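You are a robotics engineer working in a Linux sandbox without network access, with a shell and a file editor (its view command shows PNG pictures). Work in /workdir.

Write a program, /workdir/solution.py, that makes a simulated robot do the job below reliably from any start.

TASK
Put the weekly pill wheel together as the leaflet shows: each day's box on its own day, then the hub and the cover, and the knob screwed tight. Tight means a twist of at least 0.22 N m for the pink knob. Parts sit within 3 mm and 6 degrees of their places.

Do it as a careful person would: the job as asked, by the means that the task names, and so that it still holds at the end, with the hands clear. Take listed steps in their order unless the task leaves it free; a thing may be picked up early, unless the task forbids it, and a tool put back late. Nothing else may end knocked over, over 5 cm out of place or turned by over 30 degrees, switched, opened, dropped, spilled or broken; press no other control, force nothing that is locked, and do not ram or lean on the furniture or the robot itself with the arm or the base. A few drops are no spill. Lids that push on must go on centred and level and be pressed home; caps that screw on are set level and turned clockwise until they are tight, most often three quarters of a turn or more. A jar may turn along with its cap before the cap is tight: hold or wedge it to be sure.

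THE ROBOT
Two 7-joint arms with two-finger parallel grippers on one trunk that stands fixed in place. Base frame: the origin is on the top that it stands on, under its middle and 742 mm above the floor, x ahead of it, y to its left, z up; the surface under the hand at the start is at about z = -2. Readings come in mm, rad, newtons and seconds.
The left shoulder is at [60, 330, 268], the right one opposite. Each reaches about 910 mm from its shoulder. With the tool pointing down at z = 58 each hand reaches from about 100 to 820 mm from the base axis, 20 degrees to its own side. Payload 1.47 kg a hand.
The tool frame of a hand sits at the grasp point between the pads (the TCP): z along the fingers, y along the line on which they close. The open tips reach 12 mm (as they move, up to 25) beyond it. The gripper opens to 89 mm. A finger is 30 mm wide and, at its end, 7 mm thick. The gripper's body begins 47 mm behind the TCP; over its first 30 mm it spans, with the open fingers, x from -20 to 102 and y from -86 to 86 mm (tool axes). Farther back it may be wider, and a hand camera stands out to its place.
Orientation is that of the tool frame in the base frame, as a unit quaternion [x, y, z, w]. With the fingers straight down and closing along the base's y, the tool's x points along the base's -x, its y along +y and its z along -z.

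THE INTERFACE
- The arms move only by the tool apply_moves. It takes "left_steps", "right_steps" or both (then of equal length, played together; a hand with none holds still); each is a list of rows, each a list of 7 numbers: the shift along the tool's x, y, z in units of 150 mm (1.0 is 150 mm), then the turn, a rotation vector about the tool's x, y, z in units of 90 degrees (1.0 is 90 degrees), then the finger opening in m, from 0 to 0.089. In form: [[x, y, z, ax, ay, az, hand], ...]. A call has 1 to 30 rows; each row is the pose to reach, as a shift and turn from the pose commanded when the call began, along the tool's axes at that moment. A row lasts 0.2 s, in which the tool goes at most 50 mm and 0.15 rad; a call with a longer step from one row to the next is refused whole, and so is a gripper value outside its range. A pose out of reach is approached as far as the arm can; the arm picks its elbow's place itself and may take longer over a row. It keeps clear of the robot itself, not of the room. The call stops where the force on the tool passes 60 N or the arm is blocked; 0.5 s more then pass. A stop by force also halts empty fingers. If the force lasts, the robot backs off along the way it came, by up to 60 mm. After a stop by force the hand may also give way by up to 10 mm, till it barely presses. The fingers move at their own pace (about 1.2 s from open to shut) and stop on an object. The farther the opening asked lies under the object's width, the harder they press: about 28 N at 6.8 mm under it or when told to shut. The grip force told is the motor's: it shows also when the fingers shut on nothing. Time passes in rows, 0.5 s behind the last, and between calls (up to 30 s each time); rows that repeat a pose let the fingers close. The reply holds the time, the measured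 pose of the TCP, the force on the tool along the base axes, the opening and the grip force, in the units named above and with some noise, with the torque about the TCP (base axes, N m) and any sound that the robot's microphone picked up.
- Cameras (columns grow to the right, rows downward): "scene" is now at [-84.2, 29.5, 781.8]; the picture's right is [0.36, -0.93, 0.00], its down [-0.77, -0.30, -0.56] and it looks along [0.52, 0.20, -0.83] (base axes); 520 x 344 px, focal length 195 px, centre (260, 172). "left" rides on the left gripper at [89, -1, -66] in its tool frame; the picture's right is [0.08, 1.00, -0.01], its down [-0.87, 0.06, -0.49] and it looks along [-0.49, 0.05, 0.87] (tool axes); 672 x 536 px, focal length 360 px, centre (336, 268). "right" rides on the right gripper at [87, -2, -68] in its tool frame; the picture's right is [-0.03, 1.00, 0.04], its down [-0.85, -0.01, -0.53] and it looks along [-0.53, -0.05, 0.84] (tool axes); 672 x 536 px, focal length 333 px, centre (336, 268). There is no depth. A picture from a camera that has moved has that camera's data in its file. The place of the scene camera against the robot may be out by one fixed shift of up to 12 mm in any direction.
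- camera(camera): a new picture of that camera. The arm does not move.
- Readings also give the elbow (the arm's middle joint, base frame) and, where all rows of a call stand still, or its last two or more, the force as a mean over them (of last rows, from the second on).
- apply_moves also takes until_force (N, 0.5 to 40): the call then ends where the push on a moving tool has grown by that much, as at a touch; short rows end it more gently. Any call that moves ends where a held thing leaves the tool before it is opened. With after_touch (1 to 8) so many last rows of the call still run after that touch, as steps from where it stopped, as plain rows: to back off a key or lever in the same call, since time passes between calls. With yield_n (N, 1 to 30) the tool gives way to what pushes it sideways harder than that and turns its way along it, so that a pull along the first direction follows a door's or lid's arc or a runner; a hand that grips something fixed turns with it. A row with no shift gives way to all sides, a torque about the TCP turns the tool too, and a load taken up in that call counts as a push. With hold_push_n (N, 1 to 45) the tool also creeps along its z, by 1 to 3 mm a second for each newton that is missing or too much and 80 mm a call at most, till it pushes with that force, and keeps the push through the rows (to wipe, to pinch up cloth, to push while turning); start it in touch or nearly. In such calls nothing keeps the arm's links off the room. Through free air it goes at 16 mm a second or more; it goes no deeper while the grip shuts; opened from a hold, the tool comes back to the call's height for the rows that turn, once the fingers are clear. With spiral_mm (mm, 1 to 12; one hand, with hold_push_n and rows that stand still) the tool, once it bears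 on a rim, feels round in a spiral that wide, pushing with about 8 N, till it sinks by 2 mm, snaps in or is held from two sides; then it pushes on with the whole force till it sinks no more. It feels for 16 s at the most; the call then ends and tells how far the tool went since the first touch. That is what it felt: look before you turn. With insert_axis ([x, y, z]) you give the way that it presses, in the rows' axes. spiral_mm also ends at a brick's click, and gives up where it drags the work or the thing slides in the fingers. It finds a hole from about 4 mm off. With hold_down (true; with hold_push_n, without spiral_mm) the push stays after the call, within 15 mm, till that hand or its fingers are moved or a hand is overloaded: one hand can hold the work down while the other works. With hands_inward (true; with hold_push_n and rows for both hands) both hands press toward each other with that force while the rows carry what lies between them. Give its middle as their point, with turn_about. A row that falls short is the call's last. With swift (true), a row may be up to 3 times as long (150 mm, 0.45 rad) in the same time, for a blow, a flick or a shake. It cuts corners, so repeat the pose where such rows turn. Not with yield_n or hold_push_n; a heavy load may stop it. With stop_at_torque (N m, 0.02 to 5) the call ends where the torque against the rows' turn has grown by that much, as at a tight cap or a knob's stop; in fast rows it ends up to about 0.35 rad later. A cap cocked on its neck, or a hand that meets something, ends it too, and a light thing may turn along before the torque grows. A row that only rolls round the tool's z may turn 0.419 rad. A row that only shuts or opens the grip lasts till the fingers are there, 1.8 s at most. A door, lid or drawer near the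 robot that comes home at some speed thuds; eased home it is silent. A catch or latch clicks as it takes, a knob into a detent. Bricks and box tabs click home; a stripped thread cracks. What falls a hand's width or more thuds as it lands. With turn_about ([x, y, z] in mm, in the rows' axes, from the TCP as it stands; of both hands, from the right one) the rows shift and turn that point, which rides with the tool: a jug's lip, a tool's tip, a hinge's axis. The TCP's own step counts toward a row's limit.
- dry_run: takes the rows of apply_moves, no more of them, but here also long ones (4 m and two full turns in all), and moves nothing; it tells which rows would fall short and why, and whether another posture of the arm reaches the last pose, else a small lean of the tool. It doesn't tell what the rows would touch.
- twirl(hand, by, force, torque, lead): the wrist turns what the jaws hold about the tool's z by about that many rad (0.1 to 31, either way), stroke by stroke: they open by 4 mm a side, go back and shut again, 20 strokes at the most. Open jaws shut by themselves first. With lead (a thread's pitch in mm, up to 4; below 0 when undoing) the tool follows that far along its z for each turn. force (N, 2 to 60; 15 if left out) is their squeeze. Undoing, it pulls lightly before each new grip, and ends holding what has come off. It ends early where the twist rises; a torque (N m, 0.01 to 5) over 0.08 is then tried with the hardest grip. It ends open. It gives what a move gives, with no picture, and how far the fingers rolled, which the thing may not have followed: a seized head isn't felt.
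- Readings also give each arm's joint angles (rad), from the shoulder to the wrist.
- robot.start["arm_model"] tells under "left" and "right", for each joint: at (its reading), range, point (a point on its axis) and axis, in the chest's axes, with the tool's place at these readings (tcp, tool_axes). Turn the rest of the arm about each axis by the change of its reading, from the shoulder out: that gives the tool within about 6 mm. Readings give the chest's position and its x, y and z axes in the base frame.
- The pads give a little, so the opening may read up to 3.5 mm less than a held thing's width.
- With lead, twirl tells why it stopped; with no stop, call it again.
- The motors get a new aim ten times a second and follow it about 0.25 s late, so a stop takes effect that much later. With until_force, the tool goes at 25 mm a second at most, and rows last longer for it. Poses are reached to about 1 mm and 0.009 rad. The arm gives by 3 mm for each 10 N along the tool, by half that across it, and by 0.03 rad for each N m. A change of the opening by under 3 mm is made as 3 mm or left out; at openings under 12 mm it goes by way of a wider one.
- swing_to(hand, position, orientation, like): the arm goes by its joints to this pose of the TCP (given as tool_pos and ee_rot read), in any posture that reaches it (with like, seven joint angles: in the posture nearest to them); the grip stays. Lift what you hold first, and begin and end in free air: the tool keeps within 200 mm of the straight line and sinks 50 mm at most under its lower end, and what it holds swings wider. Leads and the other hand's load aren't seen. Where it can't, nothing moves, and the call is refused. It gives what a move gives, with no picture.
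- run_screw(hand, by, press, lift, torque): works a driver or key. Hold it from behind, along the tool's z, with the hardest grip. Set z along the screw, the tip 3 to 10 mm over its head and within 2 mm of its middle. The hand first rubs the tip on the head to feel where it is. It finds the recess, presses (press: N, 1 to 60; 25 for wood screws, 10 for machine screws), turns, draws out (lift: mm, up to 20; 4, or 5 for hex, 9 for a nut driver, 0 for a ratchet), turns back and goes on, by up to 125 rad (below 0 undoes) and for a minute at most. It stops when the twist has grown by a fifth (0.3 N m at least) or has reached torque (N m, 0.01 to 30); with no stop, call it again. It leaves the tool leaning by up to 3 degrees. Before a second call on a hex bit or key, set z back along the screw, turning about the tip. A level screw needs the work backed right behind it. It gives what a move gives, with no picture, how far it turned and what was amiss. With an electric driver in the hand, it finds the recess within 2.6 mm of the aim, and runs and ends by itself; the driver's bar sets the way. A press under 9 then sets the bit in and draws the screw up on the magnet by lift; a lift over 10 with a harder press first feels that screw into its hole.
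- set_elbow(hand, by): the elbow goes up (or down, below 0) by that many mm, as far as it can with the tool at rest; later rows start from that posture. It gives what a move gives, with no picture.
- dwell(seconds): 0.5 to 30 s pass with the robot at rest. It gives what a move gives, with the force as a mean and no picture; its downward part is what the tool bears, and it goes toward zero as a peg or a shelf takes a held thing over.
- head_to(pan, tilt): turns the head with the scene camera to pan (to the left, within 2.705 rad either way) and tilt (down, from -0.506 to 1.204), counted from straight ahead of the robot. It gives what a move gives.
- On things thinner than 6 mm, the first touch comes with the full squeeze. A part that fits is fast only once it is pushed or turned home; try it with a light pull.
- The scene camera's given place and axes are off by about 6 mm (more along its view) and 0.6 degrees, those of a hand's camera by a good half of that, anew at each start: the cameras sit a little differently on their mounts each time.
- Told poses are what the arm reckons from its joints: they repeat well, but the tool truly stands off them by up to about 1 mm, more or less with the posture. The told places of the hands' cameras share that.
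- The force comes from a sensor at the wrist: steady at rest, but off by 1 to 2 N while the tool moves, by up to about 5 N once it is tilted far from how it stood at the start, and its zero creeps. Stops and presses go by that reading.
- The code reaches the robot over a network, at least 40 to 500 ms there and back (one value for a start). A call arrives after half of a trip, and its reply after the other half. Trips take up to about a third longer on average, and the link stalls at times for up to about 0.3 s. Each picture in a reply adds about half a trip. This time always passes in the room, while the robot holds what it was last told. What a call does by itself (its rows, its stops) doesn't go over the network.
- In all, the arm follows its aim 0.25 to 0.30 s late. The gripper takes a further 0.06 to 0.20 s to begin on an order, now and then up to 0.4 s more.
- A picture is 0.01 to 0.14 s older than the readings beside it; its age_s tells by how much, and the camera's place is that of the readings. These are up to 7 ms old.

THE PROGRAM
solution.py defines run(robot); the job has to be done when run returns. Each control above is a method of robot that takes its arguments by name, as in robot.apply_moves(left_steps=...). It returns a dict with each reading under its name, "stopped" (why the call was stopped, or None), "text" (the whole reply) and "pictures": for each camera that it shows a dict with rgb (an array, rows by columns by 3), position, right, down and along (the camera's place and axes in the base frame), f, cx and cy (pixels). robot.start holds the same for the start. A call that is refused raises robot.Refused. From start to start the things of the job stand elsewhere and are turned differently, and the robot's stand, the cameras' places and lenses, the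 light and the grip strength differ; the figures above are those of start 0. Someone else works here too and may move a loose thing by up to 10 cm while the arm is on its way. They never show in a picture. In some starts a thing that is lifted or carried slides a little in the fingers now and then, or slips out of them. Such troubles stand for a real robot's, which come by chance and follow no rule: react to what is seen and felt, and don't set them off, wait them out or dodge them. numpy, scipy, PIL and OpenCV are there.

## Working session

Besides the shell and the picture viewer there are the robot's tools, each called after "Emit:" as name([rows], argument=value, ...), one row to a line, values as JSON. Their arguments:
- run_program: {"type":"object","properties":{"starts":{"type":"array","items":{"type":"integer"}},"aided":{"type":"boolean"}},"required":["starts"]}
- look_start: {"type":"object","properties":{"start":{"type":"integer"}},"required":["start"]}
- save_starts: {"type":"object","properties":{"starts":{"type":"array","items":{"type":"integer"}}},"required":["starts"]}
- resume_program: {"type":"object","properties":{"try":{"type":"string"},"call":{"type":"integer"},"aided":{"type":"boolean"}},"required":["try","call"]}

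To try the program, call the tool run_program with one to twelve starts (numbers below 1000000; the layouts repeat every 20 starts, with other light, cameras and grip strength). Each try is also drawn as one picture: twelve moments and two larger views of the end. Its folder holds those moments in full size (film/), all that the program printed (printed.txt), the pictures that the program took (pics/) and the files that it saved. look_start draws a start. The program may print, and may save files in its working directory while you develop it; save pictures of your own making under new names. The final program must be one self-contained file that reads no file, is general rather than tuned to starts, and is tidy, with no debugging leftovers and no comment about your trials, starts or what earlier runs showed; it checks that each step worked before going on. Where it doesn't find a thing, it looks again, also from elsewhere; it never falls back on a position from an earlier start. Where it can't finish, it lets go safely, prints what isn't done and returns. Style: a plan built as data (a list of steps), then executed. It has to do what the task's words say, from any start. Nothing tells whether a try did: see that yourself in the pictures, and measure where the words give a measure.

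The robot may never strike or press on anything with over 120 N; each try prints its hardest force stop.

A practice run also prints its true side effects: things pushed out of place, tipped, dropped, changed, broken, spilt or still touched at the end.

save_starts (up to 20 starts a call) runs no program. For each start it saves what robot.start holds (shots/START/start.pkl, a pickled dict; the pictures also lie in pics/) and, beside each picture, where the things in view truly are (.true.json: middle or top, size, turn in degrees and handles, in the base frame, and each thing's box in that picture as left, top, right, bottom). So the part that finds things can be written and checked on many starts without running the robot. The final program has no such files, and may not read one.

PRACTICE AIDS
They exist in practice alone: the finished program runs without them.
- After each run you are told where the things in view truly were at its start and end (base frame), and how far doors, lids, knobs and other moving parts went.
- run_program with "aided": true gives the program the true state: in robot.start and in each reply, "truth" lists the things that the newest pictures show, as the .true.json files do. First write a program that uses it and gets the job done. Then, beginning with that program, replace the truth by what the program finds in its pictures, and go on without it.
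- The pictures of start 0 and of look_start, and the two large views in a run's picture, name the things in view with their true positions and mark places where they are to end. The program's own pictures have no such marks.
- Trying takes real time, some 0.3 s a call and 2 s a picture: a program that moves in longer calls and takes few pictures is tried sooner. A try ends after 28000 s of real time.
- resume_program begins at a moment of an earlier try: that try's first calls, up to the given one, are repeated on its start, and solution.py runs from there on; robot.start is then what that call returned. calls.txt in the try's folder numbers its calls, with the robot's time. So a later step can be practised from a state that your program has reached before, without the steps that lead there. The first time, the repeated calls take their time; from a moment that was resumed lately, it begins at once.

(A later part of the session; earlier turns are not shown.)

```bash
cd /workdir && cat src/c_vision.py
```

```text
# ---------------------------------------------------------------------------------- seeing

HUES = {"red": (335, 385), "orange": (16, 47), "yellow": (35, 78), "green": (80, 152), "teal": (144, 199),
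        "blue": (191, 245), "purple": (245, 322), "pink": (310, 372)}


class View:
    """A picture. correction is where its camera was found to sit, from where it is said to."""

    def __init__(self, picture, correction=np.eye(4), fingers=Shape()):
        axes = Rotation.from_matrix(np.transpose([picture["right"], picture["down"], picture["along"]]))
        self.pose = shift(*picture["position"]) @ turn(*axes.as_rotvec()) @ correction
        self.focal, self.centre = picture["f"], np.array([picture["cx"], picture["cy"]]) - 0.5
        self.image = cv2.GaussianBlur(np.float32(picture["rgb"]), (0, 0), 0.7)
        self.size, self.fingers = np.array(self.image.shape[1::-1]), fingers
        self.slopes = [cv2.Sobel(self.image, -1, 1, 0) / 8, cv2.Sobel(self.image, -1, 0, 1) / 8]

    @cached_property
    def grain(self):
        """Near a clear edge the cosine and sine of twice its normal's angle, elsewhere about zero."""
        u, v = self.slopes
        parts = np.dstack([part.sum(2) for part in (u * u - v * v, 2 * u * v, u * u + v * v)])
        parts = cv2.GaussianBlur(parts, (0, 0), 1.0)
        return parts[..., :2] / (parts[..., 2:] + 50)

    @cached_property
    def colours(self):
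        """For each colour how surely a pixel has it. The hues of wood count fully only where they are rich."""
        hue, saturation, value = cv2.split(cv2.cvtColor(self.image, cv2.COLOR_RGB2HSV))
        sure = np.clip(saturation * value / 20 - 0.5, 0, 1)
        sure *= np.where((hue > 5) & (hue < 72), np.clip(saturation / 0.75, 0, 1), 1)
        masks = {name: sure * np.interp(hue, (low, low + 8, high - 8, high), (0, 1, 1, 0), period=360)
                 for name, (low, high) in HUES.items()}
        plain = 1 / (1 + cv2.GaussianBlur(np.square(self.slopes).sum((0, 3)), (0, 0), 1.5) / 150)
        edgy, aligned = (cv2.GaussianBlur(table, (0, 0), 9) for table in (norm(self.grain, axis=2), self.grain))
        return {**masks, "white": np.float32((saturation < 0.3) & (value > 130)), "plain": plain, "print": 1 - plain,
                "gray": (saturation < 0.3) * np.minimum(3 * (edgy - norm(aligned, axis=2)), 1)}

    def pixels(self, points):
        local = points @ inv(self.pose).T
        return local[..., :2] / np.maximum(local[..., 2:3], 1) * self.focal + self.centre

    def shows(self, pixels, margin=3):
        return ((pixels > margin) & (pixels < self.size - 1 - margin)).all(-1)

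    def look_up(self, table, pixels):
        column, row = np.moveaxis(np.clip(pixels + 0.5, 0, self.size - 1).astype(int), -1, 0)
        return table[row, column] * self.shows(pixels, 0)

    def trace(self, points, directions):
        """Where edge samples fall in the picture, and their normals there."""
        pixels = self.pixels(points)
        return pixels, unit(self.pixels(points + directions) - pixels) @ [[0, -1], [1, 0]]

    def unhidden(self, samples, solids):
        points, directions, flanks = samples.swapaxes(0, 1)
        rays = unit(self.pose[:, 3] - points)
        aslant = norm(np.cross(rays[:, :3], unit(directions)[:, :3]), axis=1)
        clear = self.shows(self.pixels(points)) & (abs((rays * flanks).sum(1)) <= 0.09 * aslant)
        for planes in solids + self.fingers.solids:
            rate = rays @ planes.T
            cut = (0.6 - points @ planes.T) / np.where(rate == 0, 1e-9, rate)
            enter, leave = np.where(rate < 0, cut, -np.inf).max(1), np.where(rate >= 0, cut, np.inf).min(1)
            clear &= (enter > leave) | (leave < 3) | ((enter < 0) & flanks.any(1) & (leave < 12))
        return clear

    def nearest_edges(self, pixels, normals, reach):
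        """For each sample the way along its normal to the likeliest edge, and how clear that is (0 to 1)."""
        ways = np.arange(-reach - 0.5, reach + 0.6, 0.5)
        lines = np.float32(pixels[:, None] + normals[:, None] * ways[:, None])
        strength = norm(sum(cv2.remap(slope, lines, None, cv2.INTER_CUBIC) * share[:, None, None]
                            for slope, share in zip(self.slopes, normals.T)), axis=2)
        before, here, after = strength[:, :-2], strength[:, 1:-1], strength[:, 2:]
        clarity = (here > before) * (here >= after) * here ** 2 / (here ** 2 + 25)
        peaks = ways[1:-1] + 0.25 * (after - before) / np.maximum(2 * here - before - after, 1e-6) * (clarity > 0)
        best = np.arange(len(pixels)), (clarity * here ** 0.3 * np.exp(-(peaks / reach) ** 2)).argmax(1)
        return peaks[best], clarity[best]


class Fit:
    """A shape's pose, drawn from a guess to the edges in some views.

    leeway says how far the guess may be out: three shifts and three turns in its own axes and,
    if given, a figure for the size and six more for the camera's pose. change holds what was found for them.
    support is the share of the unhidden samples that lie on an edge, colour that of the spots with their colour.
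    """

    def __init__(self, views, shape, guess, leeway, hiders=Shape(), reaches=(), camera_shift=(0, 0, 0)):
        self.shape, self.hiders, self.guess = shape, hiders, guess
        self.change, self.support, self.colour = np.r_[np.zeros(7), camera_shift, 0, 0, 0], 0.0, 0.0
        leeway = np.r_[leeway, np.zeros(13 - len(leeway))] + 1e-9
        amounts = self.change / leeway
        zoom = views[0].focal / apart(views[0].pose, guess)
        for reach in reaches or np.geomspace(max(3, 3 * zoom), max(1.5, 0.7 * zoom), 4):
            slopes, misses, clarity = map(np.concatenate, zip(*(self.measure(view, reach) for view in views)))
            if len(misses) < 30:
                return
            slopes = slopes * leeway
            wanted = misses + slopes @ amounts
            for spread in np.geomspace(reach, 0.8, 8):
                weighted = slopes.T * clarity / (1 + (misses / spread) ** 2) ** 2
                amounts = np.linalg.solve(weighted @ slopes + np.eye(13), weighted @ wanted)
                misses = wanted - slopes @ amounts
            self.change = amounts * leeway
        self.support = np.mean(clarity * np.exp(-misses ** 2 / (0.7 + 0.15 * zoom ** 2)))
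        self.colour = self.colour_match(views[0])

    @property
    def score(self):
        return self.support * self.colour

    def is_good(self, least_support, least_colour=0.3):
        return self.support > least_support and self.colour > least_colour

    @property
    def pose(self):
        return self.guess @ nudge(self.change)

    def placed(self, view, change):
        return view.pose @ inv(view.pose @ nudge(change[7:])) @ self.guess @ nudge(change) @ grow(1 + change[6])

    def measure(self, view, reach):
        """How the samples move with each unknown, how far they miss their edges, and how clear these are."""
        here = self.shape.at(self.placed(view, self.change))
        clear = view.unhidden(here.edges, here.solids + self.hiders.solids)
        if not clear.any():
            return np.zeros((0, 13)), np.zeros(0), np.zeros(0)
        pixels, normals = view.trace(here.edges[clear, 0], here.edges[clear, 1])
        points = self.shape.edges[clear, 0]
        moved = [view.pixels(points @ self.placed(view, self.change + step).T) for step in 1e-4 * np.eye(13)]
        return ((moved - pixels) * normals).sum(2).T / 1e-4, *view.nearest_edges(pixels, normals, reach)

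    def colour_match(self, view):
        here, matches = self.shape.at(self.placed(view, self.change)), [1.0]
        for colour, spots in here.spots.items():
            spots = spots[view.unhidden(spots, here.solids + self.hiders.solids)]
            matches += list(view.look_up(view.colours[colour], view.pixels(spots[:, 0])))
        return np.mean(matches)


def distinct(poses, points, spacing, count):
    """The first few poses that differ by more than a spacing in where they put some points."""
    chosen = []
    while len(poses) and len(chosen) < count:
        chosen.append(poses[0])
        poses = poses[norm((poses - poses[0]) @ points.T, axis=1).max(1) > spacing]
    return chosen


def likeliest(view, shape, around, reach, swing, step, count):
    """The best few on a grid of poses, shifted by up to reach in a pose's xy plane and turned by up to swing."""
    def steps(most, size):
        return np.arange(-round(most / size), round(most / size) + 1) * size

    edges, spots = shape.samples[shape.kinds == "top"], shape.spots
    edges = edges[::1 + len(edges) // 150]
    blur = 0.35 * step * view.focal / apart(view.pose, around)
    grain = cv2.GaussianBlur(view.grain, (0, 0), blur) @ [1, 1j]
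    places = around @ np.array([shift(x, y) for x, y in product(steps(reach, step), repeat=2)])
    places = places[view.shows(view.pixels(places[:, :, 3]), -40)]
    kept, scores = [], []
    for angle in steps(swing, step / norm(edges[:, 0, :2], axis=1).mean()):
        poses = (places @ turn(z=angle)).swapaxes(1, 2)
        score = np.mean([view.look_up(view.colours[colour], view.pixels(spot[:, 0] @ poses)).mean(1)
                         for colour, spot in spots.items()] or [np.ones(len(poses))], axis=0)
        likely = score >= 0.7 * score.max(initial=0)
        poses, score = poses[likely], score[likely]
        pixels, normals = view.trace(edges[:, 0] @ poses, edges[:, 1] @ poses)
        score *= (view.look_up(grain, pixels) * (normals @ [1, -1j]) ** 2).real.mean(1)
        best = np.argsort(-score)[:200]
        kept.append(poses[best].swapaxes(1, 2))
        scores.append(score[best])
    return distinct(np.concatenate(kept)[np.argsort(-np.concatenate(scores))], edges[::8, 0], 4 * step, count)


def seek(view, shape, around, reach, swing, step, leeway, hiders=Shape(), count=2):
    """Fits of a shape near a pose, the best first: a rough search, a fine one, then drawn to the edges."""
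    fine = min(step / 2, 2.5 * apart(view.pose, around) / view.focal)
    guesses = [around]
    for rough in likeliest(view, shape, around, reach, swing, step, count):
        guesses += likeliest(view, shape, rough, step, min(swing, 0.12), fine, 1)
    return sorted((Fit([view], shape, guess, leeway, hiders) for guess in guesses), key=lambda fit: -fit.score)


def likeness(view, shape, colour, poses, blur):
    """How well a convex shape round its origin matches a picture's edges and colour, at each of many poses."""
    points, directions, flanks = shape.edges[::4].swapaxes(0, 1)
    eyes, faces = inv(poses) @ view.pose[:, 3], shape.solids[0]
    shown = (eyes @ faces.T > 0) @ (faces @ points.T > -1.2) & (abs(unit(eyes) @ flanks.T) < 0.15)
    pixels, normals = view.trace(points @ poses.swapaxes(1, 2), directions @ poses.swapaxes(1, 2))
    grain, paint = (cv2.GaussianBlur(table, (0, 0), blur) for table in (view.grain, view.colours[colour]))
    edges = (view.look_up(grain @ [1, 1j], pixels) * (normals @ [1, -1j]) ** 2).real
    filled = view.look_up(paint, 0.85 * pixels + 0.15 * pixels.mean(1, keepdims=True))
    return filled.mean(1) * (0.3 + (edges * shown).sum(1) / (shown.sum(1) + 3))


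def patches(views, colour, table_height, count):
    """The places over the table at which the views most agree on a small patch of a colour."""
    x, y, z = np.mgrid[60:640:4.0, -640:640:4.0, 4:61:8.0]
    grid = np.stack([x, y, z + table_height, np.ones(x.shape)], axis=-1)
    agreed = np.mean([view.look_up(view.colours[colour] - 0.4, view.pixels(grid)) + 0.4 for view in views], 0) ** 3
    agreed = gaussian_filter(agreed, (3, 3, 1)) - gaussian_filter(agreed, (12, 12, 1))
    peaks = agreed == maximum_filter(agreed, 11)
    return grid[peaks][np.argsort(-agreed[peaks])[:count], :3]


def seek_any_way_up(views, shape, colour, place):
    """Likely poses of a shape near a place: tried at random, then again and again round the best so far."""
    random, poses = np.random.default_rng(int(views[0].image.sum())), shift(*place)[None]
    for count, reach, swing in [(12000, 8, 9), *((30, 4 * share, 0.2 * share) for share in np.linspace(1, 0.2, 7))]:
        poses = np.repeat(poses, count, axis=0)
        poses[:, :3, 3] += random.normal(0, reach, (len(poses), 3))
        poses[:, :3, :3] = poses[:, :3, :3] @ Rotation.from_rotvec(random.normal(0, swing, (len(poses), 3))).as_matrix()
        scores = sum(likeness(view, shape, colour, poses, 1 + reach / 4) for view in views)
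        poses = distinct(poses[np.argsort(-scores)], shape.edges[::16, 0], 8, 60)
    return poses[:8]
```

```bash
cd /workdir && cat src/d_arms.py src/e_parts.py
```

```text
# ---------------------------------------------------------------------------------- moving

SHOULDERS = {"left": np.array([60.0, 330.0]), "right": np.array([60.0, -330.0])}
ROBOT_BODY = sum((solid(circle(70), -20, 330).at(shift(*place)) for place in SHOULDERS.values()),
                 solid(circle(55), -20, 900))
HAND_BALLS = np.array([[97, 0, -72, 1], [0, 58, -60, 1], [0, -58, -60, 1], [0, 0, -130, 1], [0, 0, -275, 1]])
HAND_RADII = np.array([32, 30, 30, 55, 65])
HAND_LEANS = np.array([turn(y=0.11 * step) for step in range(-10, 5)] + [turn(x=0.8), turn(x=-0.8)]) @ DOWN
NEAREST_WRIST, MOST_ROLL, MOST_LEAN, WIDE_OPEN, TRAVEL_HEIGHT = 200.0, 2.85, 1.3, 89.0, 135.0


class Trouble(Exception):
    """A step did not work out."""


class Link:
    """The robot and its latest readings."""

    def __init__(self, robot):
        self.robot, self.readings = robot, dict(robot.start)

    def call(self, name, **arguments):
        try:
            reply = getattr(self.robot, name)(**arguments)
        except self.robot.Refused as refusal:
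            raise Trouble(f"{name} was refused: {refusal}") from refusal
        self.readings.update(reply)
        return reply


class Arm:
    def __init__(self, link, side):
        self.link, self.side, self.shoulder = link, side, SHOULDERS[side]
        self.sign = np.sign(self.shoulder[1])
        self.asked_gap = WIDE_OPEN
        self.camera_correction, self.is_calibrated = np.eye(4), False
        self.table_height = 0.0

    def read(self, name):
        return np.array(self.link.readings[f"{self.side}_{name}"])

    @property
    def pose(self):
        return shift(*self.read("tool_pos")) @ turn(*Rotation.from_quat(self.read("ee_rot")).as_rotvec())

    @property
    def gap(self):
        return float(self.read("finger_gap"))

    @property
    def is_holding(self):
        return self.gap > self.asked_gap + 3

    def outward(self, pose):
        return bearing(pose[:2, 3] - self.shoulder)

    def roll(self, pose):
        """The wrist's turn at a pose, counted from where the camera stands away from the shoulder."""
        return wrap(lean_and_heading(pose @ DOWN)[1] - self.outward(pose))

    def over(self, place, height, roll=0.0):
        return hand_pose(*(place[:3, 3] + height * UP), self.outward(place) + roll)

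    def room(self, pose, obstacles):
        """The least margin of a pose, in mm, against obstacles and the arm's own limits."""
        balls, fingers = HAND_BALLS @ pose.T, pose[:2, 2]
        wrist_out = max(fingers @ unit(self.shoulder - pose[:2, 3]), -self.sign * fingers[1])
        return min(*(obstacles.distance(balls) - HAND_RADII), norm(balls[-1, :2] - self.shoulder) - NEAREST_WRIST,
                   60 * (MOST_ROLL - abs(self.roll(pose))), 60 * (MOST_LEAN - tilt(pose @ DOWN)), 150 * (0.65 - wrist_out))

    def look(self):
        picture = self.link.call("camera", camera=self.side)["pictures"][self.side]
        return View(picture, self.camera_correction, finger_shape(self.gap).at(self.pose))

    def play(self, steps, **options):
        """Run steps that are given in the tool's axes; False if the call was stopped."""
        rows = [np.r_[step[:3, 3] / 150, rotvec(step) / (np.pi / 2), self.asked_gap / 1000].tolist() for step in steps]
        return not self.link.call("apply_moves", **{f"{self.side}_steps": rows}, **options)["stopped"]

    def path(self, start, goal, step=30.0):
        """Poses that lead round the shoulder to a goal, without passing the wrist's stop."""
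        a, b = (np.r_[norm(pose[:2, 3] - self.shoulder), pose[2, 3], self.outward(pose), self.roll(pose),
                      lean_and_heading(pose @ DOWN)[0]] for pose in (start, goal))
        way = b - a
        length, angle = norm([*way[:2], way[2] * max(a[0], b[0])]), abs(way[2] + way[3]) + norm(way[4:])
        return [shift(*self.shoulder + radius * np.array([np.cos(outward), np.sin(outward)]), z)
                @ turn(*lean) @ turn(z=outward + roll) @ DOWN
                for radius, z, outward, roll, *lean in np.linspace(a, b, int(max(length / step, angle / 0.14)) + 2)[1:]]

    def move(self, goal, step=30.0, **options):
        """Go to a pose; True if it was reached."""
        path = self.path(self.pose, goal, step) + [goal]
        if not all(self.play(inv(self.pose) @ path[i:i + 21], **options) for i in range(0, len(path), 21)):
            return False
        return apart(goal, self.pose) < 8 and norm(rotvec(inv(goal) @ self.pose)) < 0.08

    def go(self, goal, step=30.0):
        if not self.move(goal, step):
            raise Trouble(f"the {self.side} hand did not get to its place")

    def rise_to(self, height):
        if self.pose[2, 3] < height - 2:
            self.move(shift(z=height - self.pose[2, 3]) @ self.pose, step=20)

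    def feel_to(self, goal, step=2.0):
        """Go gently to a pose; False if something was touched on the way."""
        return self.move(goal, step, until_force=3.5)

    def swing(self, goal):
        """Go by the joints, into the posture with the elbow above the shoulder."""
        like = [-self.sign * self.outward(goal), -0.1, 0, 2.4, 0, 1.0, self.sign * self.roll(goal)]
        self.link.call("swing_to", hand=self.side, position=goal[:3, 3].tolist(), like=np.array(like).tolist(),
                       orientation=Rotation.from_matrix(goal[:3, :3]).as_quat().tolist())
        if apart(goal, self.pose) > 10:
            raise Trouble(f"the {self.side} arm was stopped in a swing")

    def push(self, way):
        """Shift the tool's aim along the base's axes, whether or not something holds the tool back."""
        self.play([shift(*way @ self.pose[:3, :3])] * 3)

    def twist(self, axis, angle, step=0.14, **options):
        """Turn the tool clockwise round the upright through a place; False if that was stopped."""
        for part in np.diff(np.linspace(0, angle, int(abs(angle) / 3) + 2)):
            back = inv(self.pose)
            turns = [turn(*-share * back[:3, 2]) for share in np.linspace(0, part, int(abs(part) / step) + 2)[1:]]
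            if not self.play(turns, turn_about=(back @ axis)[:3, 3].tolist(), **options):
                return False
        return True

    def set_gap(self, gap):
        if abs(gap - self.asked_gap) > 0.5:
            self.asked_gap = float(np.clip(gap, 0, WIDE_OPEN))
            self.play([np.eye(4)])


# ---------------------------------------------------------------------------------- the parts

BOX_ORDER = ("green", "yellow", "orange", "red", "purple", "blue", "teal")
SQUEEZE, TUMBLED = 9.0, 0.5

# tool: the tool's pose in the part's frame; direct: the part can be put in its seat with this grip.
Grip = namedtuple("Grip", "tool width depth direct")


class Part:
    """A round part that goes on the post.

    depth is how far the fingers reach down its sides, mouth how high over its seat it meets the post or
    its pocket, and below the height engaged it is surely on or in them.
    pose is where it was last seen lying, in_dish where it sits in the dish once it is seated.
    """
    swing = 0.0

    def __init__(self, name, colour, scale, shape, marks, seat, radius, height, width, depth, mouth, engaged, most_lean=0):
        self.name, self.colour, self.scale, self.most_lean = name, colour, scale, most_lean
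        self.shape, self.marks = shape.at(grow(scale)), marks.at(grow(scale))
        self.seat, self.middle = grow(scale) @ seat @ grow(1 / scale), shift(z=height * scale / 2)
        self.radius, self.height, self.width = radius * scale, height * scale, width * scale
        self.depth, self.mouth, self.engaged = depth * scale, mouth * scale, engaged * scale
        self.pose = self.first_pose = self.in_dish = self.arm = None
        self.failed_grips = []

    def pinches(self):
        """Where the fingers can close on the part: a frame with y between the pads, the width, and if it seats so."""
        return [(turn(z=angle), self.width, True) for angle in np.arange(6) * np.pi / 6]

    def grips(self):
        for (frame, width, direct), flip, lean in product(self.pinches(), (0, np.pi), np.arange(-4, 5) * 0.11):
            tips = shift(z=self.height - self.depth) @ frame @ turn(z=flip) @ turn(y=lean)
            direct = direct and bool(abs(lean) <= self.most_lean)
            yield Grip(tips @ shift(z=tip_reach(width)) @ DOWN, width, self.depth, direct)

    def righting_grips(self):
        """Grips from all round that reach just past the middle. A flat part can be tipped over by its faces, too."""
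        across = [(turn(*rotvec(frame)), width) for frame, width, direct in self.pinches() if direct]
        if self.height < self.width:
            across.append((turn(x=np.pi / 2), self.height))
        for (frame, width), flip, lean in product(across, (0, np.pi), np.arange(-14, 15) * 0.22):
            tips = self.middle @ frame @ turn(z=flip) @ turn(y=lean) @ shift(z=-2)
            yield Grip(tips @ shift(z=tip_reach(width)) @ DOWN, width, self.height / 2 + 2, False)

    def foot(self, pose):
        """The height of the part's lowest point."""
        return min(pose[2, 3], *self.shape.edges[:, 0] @ pose[2])

    def most_upright(self, tool):
        """The part standing on the origin, as nearly upright as a leaning hand gets it with this grip."""
        pose = max(HAND_LEANS @ turn(*-rotvec(tool)), key=lambda pose: pose[2, 2]) @ inv(self.middle)
        return shift(z=-self.foot(pose)) @ pose

    def misfit(self, in_dish):
        """How far from its seat the part is at a pose in the dish: sideways, upward, and turned."""
        off = inv(self.seat) @ in_dish
        middle = off @ [0, 0, self.height / 2, 1]
        return norm(middle[:2]), middle[2] - self.height / 2, norm(rotvec(off)) if self.swing else tilt(off)


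class Box(Part):
    swing = np.pi

    def __init__(self, colour, scale):
        seat = day_turn(colour) @ shift(BOX_MIDDLE, 0, FLOOR)
        super().__init__(f"{colour} box", colour, scale, box_shape(colour), box_marks(colour), seat,
                         radius=35, height=27, width=46, depth=8.5, mouth=10, engaged=4)

    def pinches(self):
        """From inside to outside, away from a lone neighbour; else from a side to the corner across."""
        aside = 0 if self.colour in (BOX_ORDER[0], BOX_ORDER[-1]) else 4.5
        across = [shift(-BOX_MIDDLE * self.scale, 0, -4) @ turn(z=-side * SECTOR / 2)
                  @ shift(47.3 * self.scale, side * 29.1 * self.scale) for side in (1, -1)]
        return [(shift(y=aside) @ turn(z=np.pi / 2), self.width, True)] + [
            (frame, 54.4 * self.scale, False) for frame in across]


def finger_room(tool, gap, others):
    """How far the finger tips keep from other things."""
    corners = product((-15, -7, 0, 7, 15), (-gap / 2 - 7.5, -gap / 2, gap / 2, gap / 2 + 7.5), [tip_reach(gap)], [1])
    return others.distance(np.array(list(corners)) @ tool.T).min()


def levelled(pose):
    return shift(*pose[:3, 3]) @ turn(z=lean_and_heading(pose)[1])


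class Table:
    """What is known about the things on the table, and how pictures bring it up to date."""
    LYING = (5, 5, 5, 0.1, 0.1, 0.1)

    def __init__(self):
        self.leaflet, self.leaflet_pose = Shape(), np.eye(4)
        self.dish = self.first_dish = None
        self.set_scale(1.0)

    def set_scale(self, scale):
        self.scale, self.dish_shape = scale, dish_shape().at(grow(scale))
        self.boxes = [Box(colour, scale) for colour in BOX_ORDER]
        self.hub = Part("hub", "gray", scale, hub_shape(), hub_marks(), shift(z=FLOOR),
                        radius=13, height=28, width=26, depth=11, mouth=55, engaged=30, most_lean=0.25)
        self.cover = Part("cover", None, scale, cover_shape(), Shape(), shift(z=27),
                          radius=WHEEL_RADIUS, height=22, width=38, depth=9.5, mouth=27, engaged=3, most_lean=0.5)
        self.knob = Part("knob", "pink", scale, knob_shape(), knob_marks(), shift(z=49),
                         radius=16, height=21, width=32, depth=15, mouth=11, engaged=10.2)
        self.parts = self.boxes + [self.hub, self.cover, self.knob]

    @property
    def obstacles(self):
        return ROBOT_BODY + self.leaflet

    @property
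    def is_full(self):
        """Whether the cover is due. Through it the wheel looks pale, and one day much like the next."""
        return all(part.in_dish is not None for part in self.boxes + [self.hub])

    def seated(self, but=None):
        """The seated parts, in the dish's frame."""
        return sum((part.shape.at(part.in_dish) for part in self.parts
                    if part.in_dish is not None and part is not but), Shape())

    def wheel(self, but=None):
        """The dish with its seated parts and the labels that still show, in its own frame."""
        labels = sum((label_shape(box.colour) for box in self.boxes if box.in_dish is None and box is not but), Shape())
        shape = self.dish_shape + labels.at(grow(self.scale)) + self.seated(but)
        return shape.plain if self.is_full else shape

    def loose(self, but=None):
        return [part for part in self.parts if part.pose is not None and part.in_dish is None and part is not but]

    def others(self, part):
        return sum((other.shape.at(other.pose) for other in self.loose(part)), self.wheel(part).at(self.dish))

    def spot_leaflet(self, view):
        fit = seek(view, leaflet_shape(), shift(500), 260, 0.4, 7, (15, 15, 4, 0, 0, 0.1), count=5)[0]
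        if fit.is_good(0.35):
            self.leaflet, self.leaflet_pose = leaflet_shape().at(fit.pose), fit.pose
        return fit.is_good(0.35)

    def accept_dish(self, fit):
        """Note the dish's pose if the fit is good."""
        if not fit.is_good(0.3 if self.is_full else 0.5):
            return False
        self.dish, self.first_dish = fit.pose, fit.pose if self.first_dish is None else self.first_dish
        return True

    def spot_dish(self, view, height, sizes=(1.0,), but=None):
        """Look for the dish all over a picture. Gives its size against the known one, or None."""
        around, reach = (shift(320, 0, height), 260) if self.dish is None else (shift(*self.dish[:2, 3], height), 160)
        wheel, leeway = self.wheel(but), (5, 5, 1, 0, 0, 0.1, np.ptp(sizes) / 4)
        fits = [(seek(view, wheel.at(grow(size)), rough, 9, 0.15, 3, leeway, count=1)[0], size)
                for rough in likeliest(view, wheel, around, reach, SECTOR / 2 if self.is_full else np.pi, 8, 2)
                for size in sizes]
        for fit, size in sorted(fits, key=lambda pair: -pair[0].score):
            if self.accept_dish(fit):
                return size * (1 + fit.change[6])
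        return None

    def correct_first_sight(self):
        """The scene camera's place is out by one shift; the dish, once measured, shows by which."""
        if apart(self.dish, self.first_dish) < 35:
            way = shift(*(self.dish - self.first_dish)[:3, 3])
            self.leaflet, self.first_dish = self.leaflet.at(way), self.dish

    def track_dish(self, view, height, hiders=Shape(), but=None):
        """Find the dish close to where it was; False if it isn't there."""
        hiders = sum((part.shape.at(part.pose) for part in self.loose()), hiders)
        around, swing = shift(z=height - self.dish[2, 3]) @ self.dish, SECTOR / 2 if self.is_full else 0.12
        return self.accept_dish(seek(view, self.wheel(but), around, 9, swing, 3, (3, 3, 0.2, 0, 0, 0.05), hiders, 1)[0])

    def is_label(self, view, part, fit):
        """Whether what was taken for a box is its label in the dish, which has the same colour."""
        if part not in self.boxes:
            return False
        rays = unit(np.array([fit.pose @ shift(z=part.height), self.dish @ part.seat])[:, :, 3] - view.pose[:, 3])
        label = label_shape(part.colour).at(grow(self.scale))
        return (norm(rays[0] - rays[1]) * apart(view.pose, fit.pose) < 15
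                and Fit([view], label, self.dish, (1, 1), self.wheel().at(self.dish)).score > fit.score)

    def spot(self, view, part, around, reach, step):
        """Look for a part near a pose, and note where it lies; False if it isn't there."""
        if tilt(around) > TUMBLED:
            fit = max((Fit([view], part.shape + part.marks, shift(x, y) @ around, (3, 3, 3, 0.05, 0.05, 0.05),
                           self.others(part)) for x, y in product((-3, 0, 3), repeat=2)), key=lambda fit: fit.score)
            part.pose = fit.pose
            return fit.is_good(0.4, 0.6)
        for fit in seek(view, part.shape, around, reach, part.swing, step, self.LYING, self.others(part), count=4):
            if fit.is_good(0.55) and fit.pose[2, 3] > self.dish[2, 3] - 6 and not self.is_label(view, part, fit):
                if tilt(fit.pose) < 0.07:
                    fit = Fit([view], part.shape, levelled(fit.pose), (2, 2, 2, 0, 0, 0.05), self.others(part))
                part.pose = fit.pose
                return True
        return False

    def spot_any_way_up(self, views, part):
        """Look for a part that may have tumbled, in views from several sides; False if it isn't in them."""
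        shape, others = (part.shape + part.marks).at(inv(part.middle)), self.others(part) + ground(self.dish[2, 3])

        def merit(pose):
            gaps = others.distance(shape.edges[:, 0] @ pose.T)
            if gaps.min() > 24 or np.mean(gaps < -2.5) > 0.06:
                return 0
            fits = [Fit([view], shape, pose, (1.5, 1.5, 1.5), others, reaches=(2.5, 1.5)) for view in views]
            return sum(fit.score for fit in fits) / (sum(fit.support > 0 for fit in fits) + 0.3) + 0.02 * pose[2, 2]

        guesses = [self.dish @ part.seat @ part.middle]
        for place in patches(views, part.colour, self.dish[2, 3], 7):
            guesses += seek_any_way_up(views, shape, part.colour, place)
        best = max((Fit(views, shape, guess @ flip, self.LYING, others).pose
                    for guess, flip in product(guesses, (np.eye(4), DOWN))), key=merit)
        if not part.swing:
            best = best @ turn(z=bearing(best[2]))
        part.pose = best @ inv(part.middle) if merit(best) > 0.38 else None
        return part.pose is not None

    def check_seats(self, view, parts):
        """Measure how these parts sit in the dish, and note which are seated; a hidden one stays as it was."""
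        taken = {part: part.seat if part.in_dish is None else part.in_dish for part in parts}
        hiders = sum((part.shape.at(pose) for part, pose in taken.items()), self.seated()).at(self.dish)
        if self.cover.in_dish is None and self.cover not in parts:
            labels = sum((label_shape(box.colour) for box in self.boxes if box not in parts), Shape())
            bare = Fit([view], self.dish_shape + labels.at(grow(self.scale)), self.dish, (1, 1, 0, 0, 0, 0.003), hiders)
            self.dish = bare.pose if bare.is_good(0.5) else self.dish
        for part, in_dish in taken.items():
            shape, pose, others, swing = part.shape.plain, self.dish @ in_dish, self.others(part), min(part.swing, 0.1)
            flat = seek(view, shape, pose, 2, swing / 2, 2, (1, 1, 0.2, 0, 0, swing / 3), others, count=1)[0]
            free = seek(view, shape, pose, 6, swing, 2, self.LYING, others)[0]
            if flat.support == 0 and part.in_dish is not None:
                continue
            fit = free if free.support > flat.support + 0.08 else flat
            aside, above, turned = part.misfit(inv(self.dish) @ fit.pose)
            part.pose, part.in_dish = fit.pose if fit.is_good(0.55) else None, None
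            if fit.is_good(0.55) and aside < 2.6 and above < 2.6 and turned < 0.08:
                part.in_dish = inv(self.dish) @ flat.pose

    def clear_place(self, view, part):
        """A bare place, near where the part first lay, on which its arm can come straight down."""
        x, y = np.mgrid[100:600:2.0, -600:600:2.0]
        points = np.c_[x.ravel(), y.ravel(), np.full(x.size, self.dish[2, 3] + 4), np.ones(x.size)]
        bare = view.look_up((norm(view.grain, axis=2) < 0.7) & (view.colours["blue"] < 0.7), view.pixels(points))
        for radius, pose in [(other.radius, other.pose) for other in self.loose()] + [(WHEEL_RADIUS + 25, self.dish)]:
            bare &= norm(points - pose[:, 3], axis=1) > radius
        room = 2 * cv2.distanceTransform(np.uint8(bare).reshape(x.shape), cv2.DIST_L2, 5).ravel() - part.radius
        reach = norm(points[:, :2] - part.arm.shoulder, axis=1)
        handy = (reach > NEAREST_WRIST + 30) & (reach < 500) & (points[:, 0] > 170)
        handy &= self.obstacles.distance(points) > 100
        away = norm(points - part.first_pose[:, 3], axis=1)
        merit = np.where(handy & (room > 6), np.minimum(room, 20) - 0.04 * away, -999)
        if merit.max() == -999:
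            raise Trouble(f"no bare place for the {part.name}")
        return shift(*points[merit.argmax(), :3])
```

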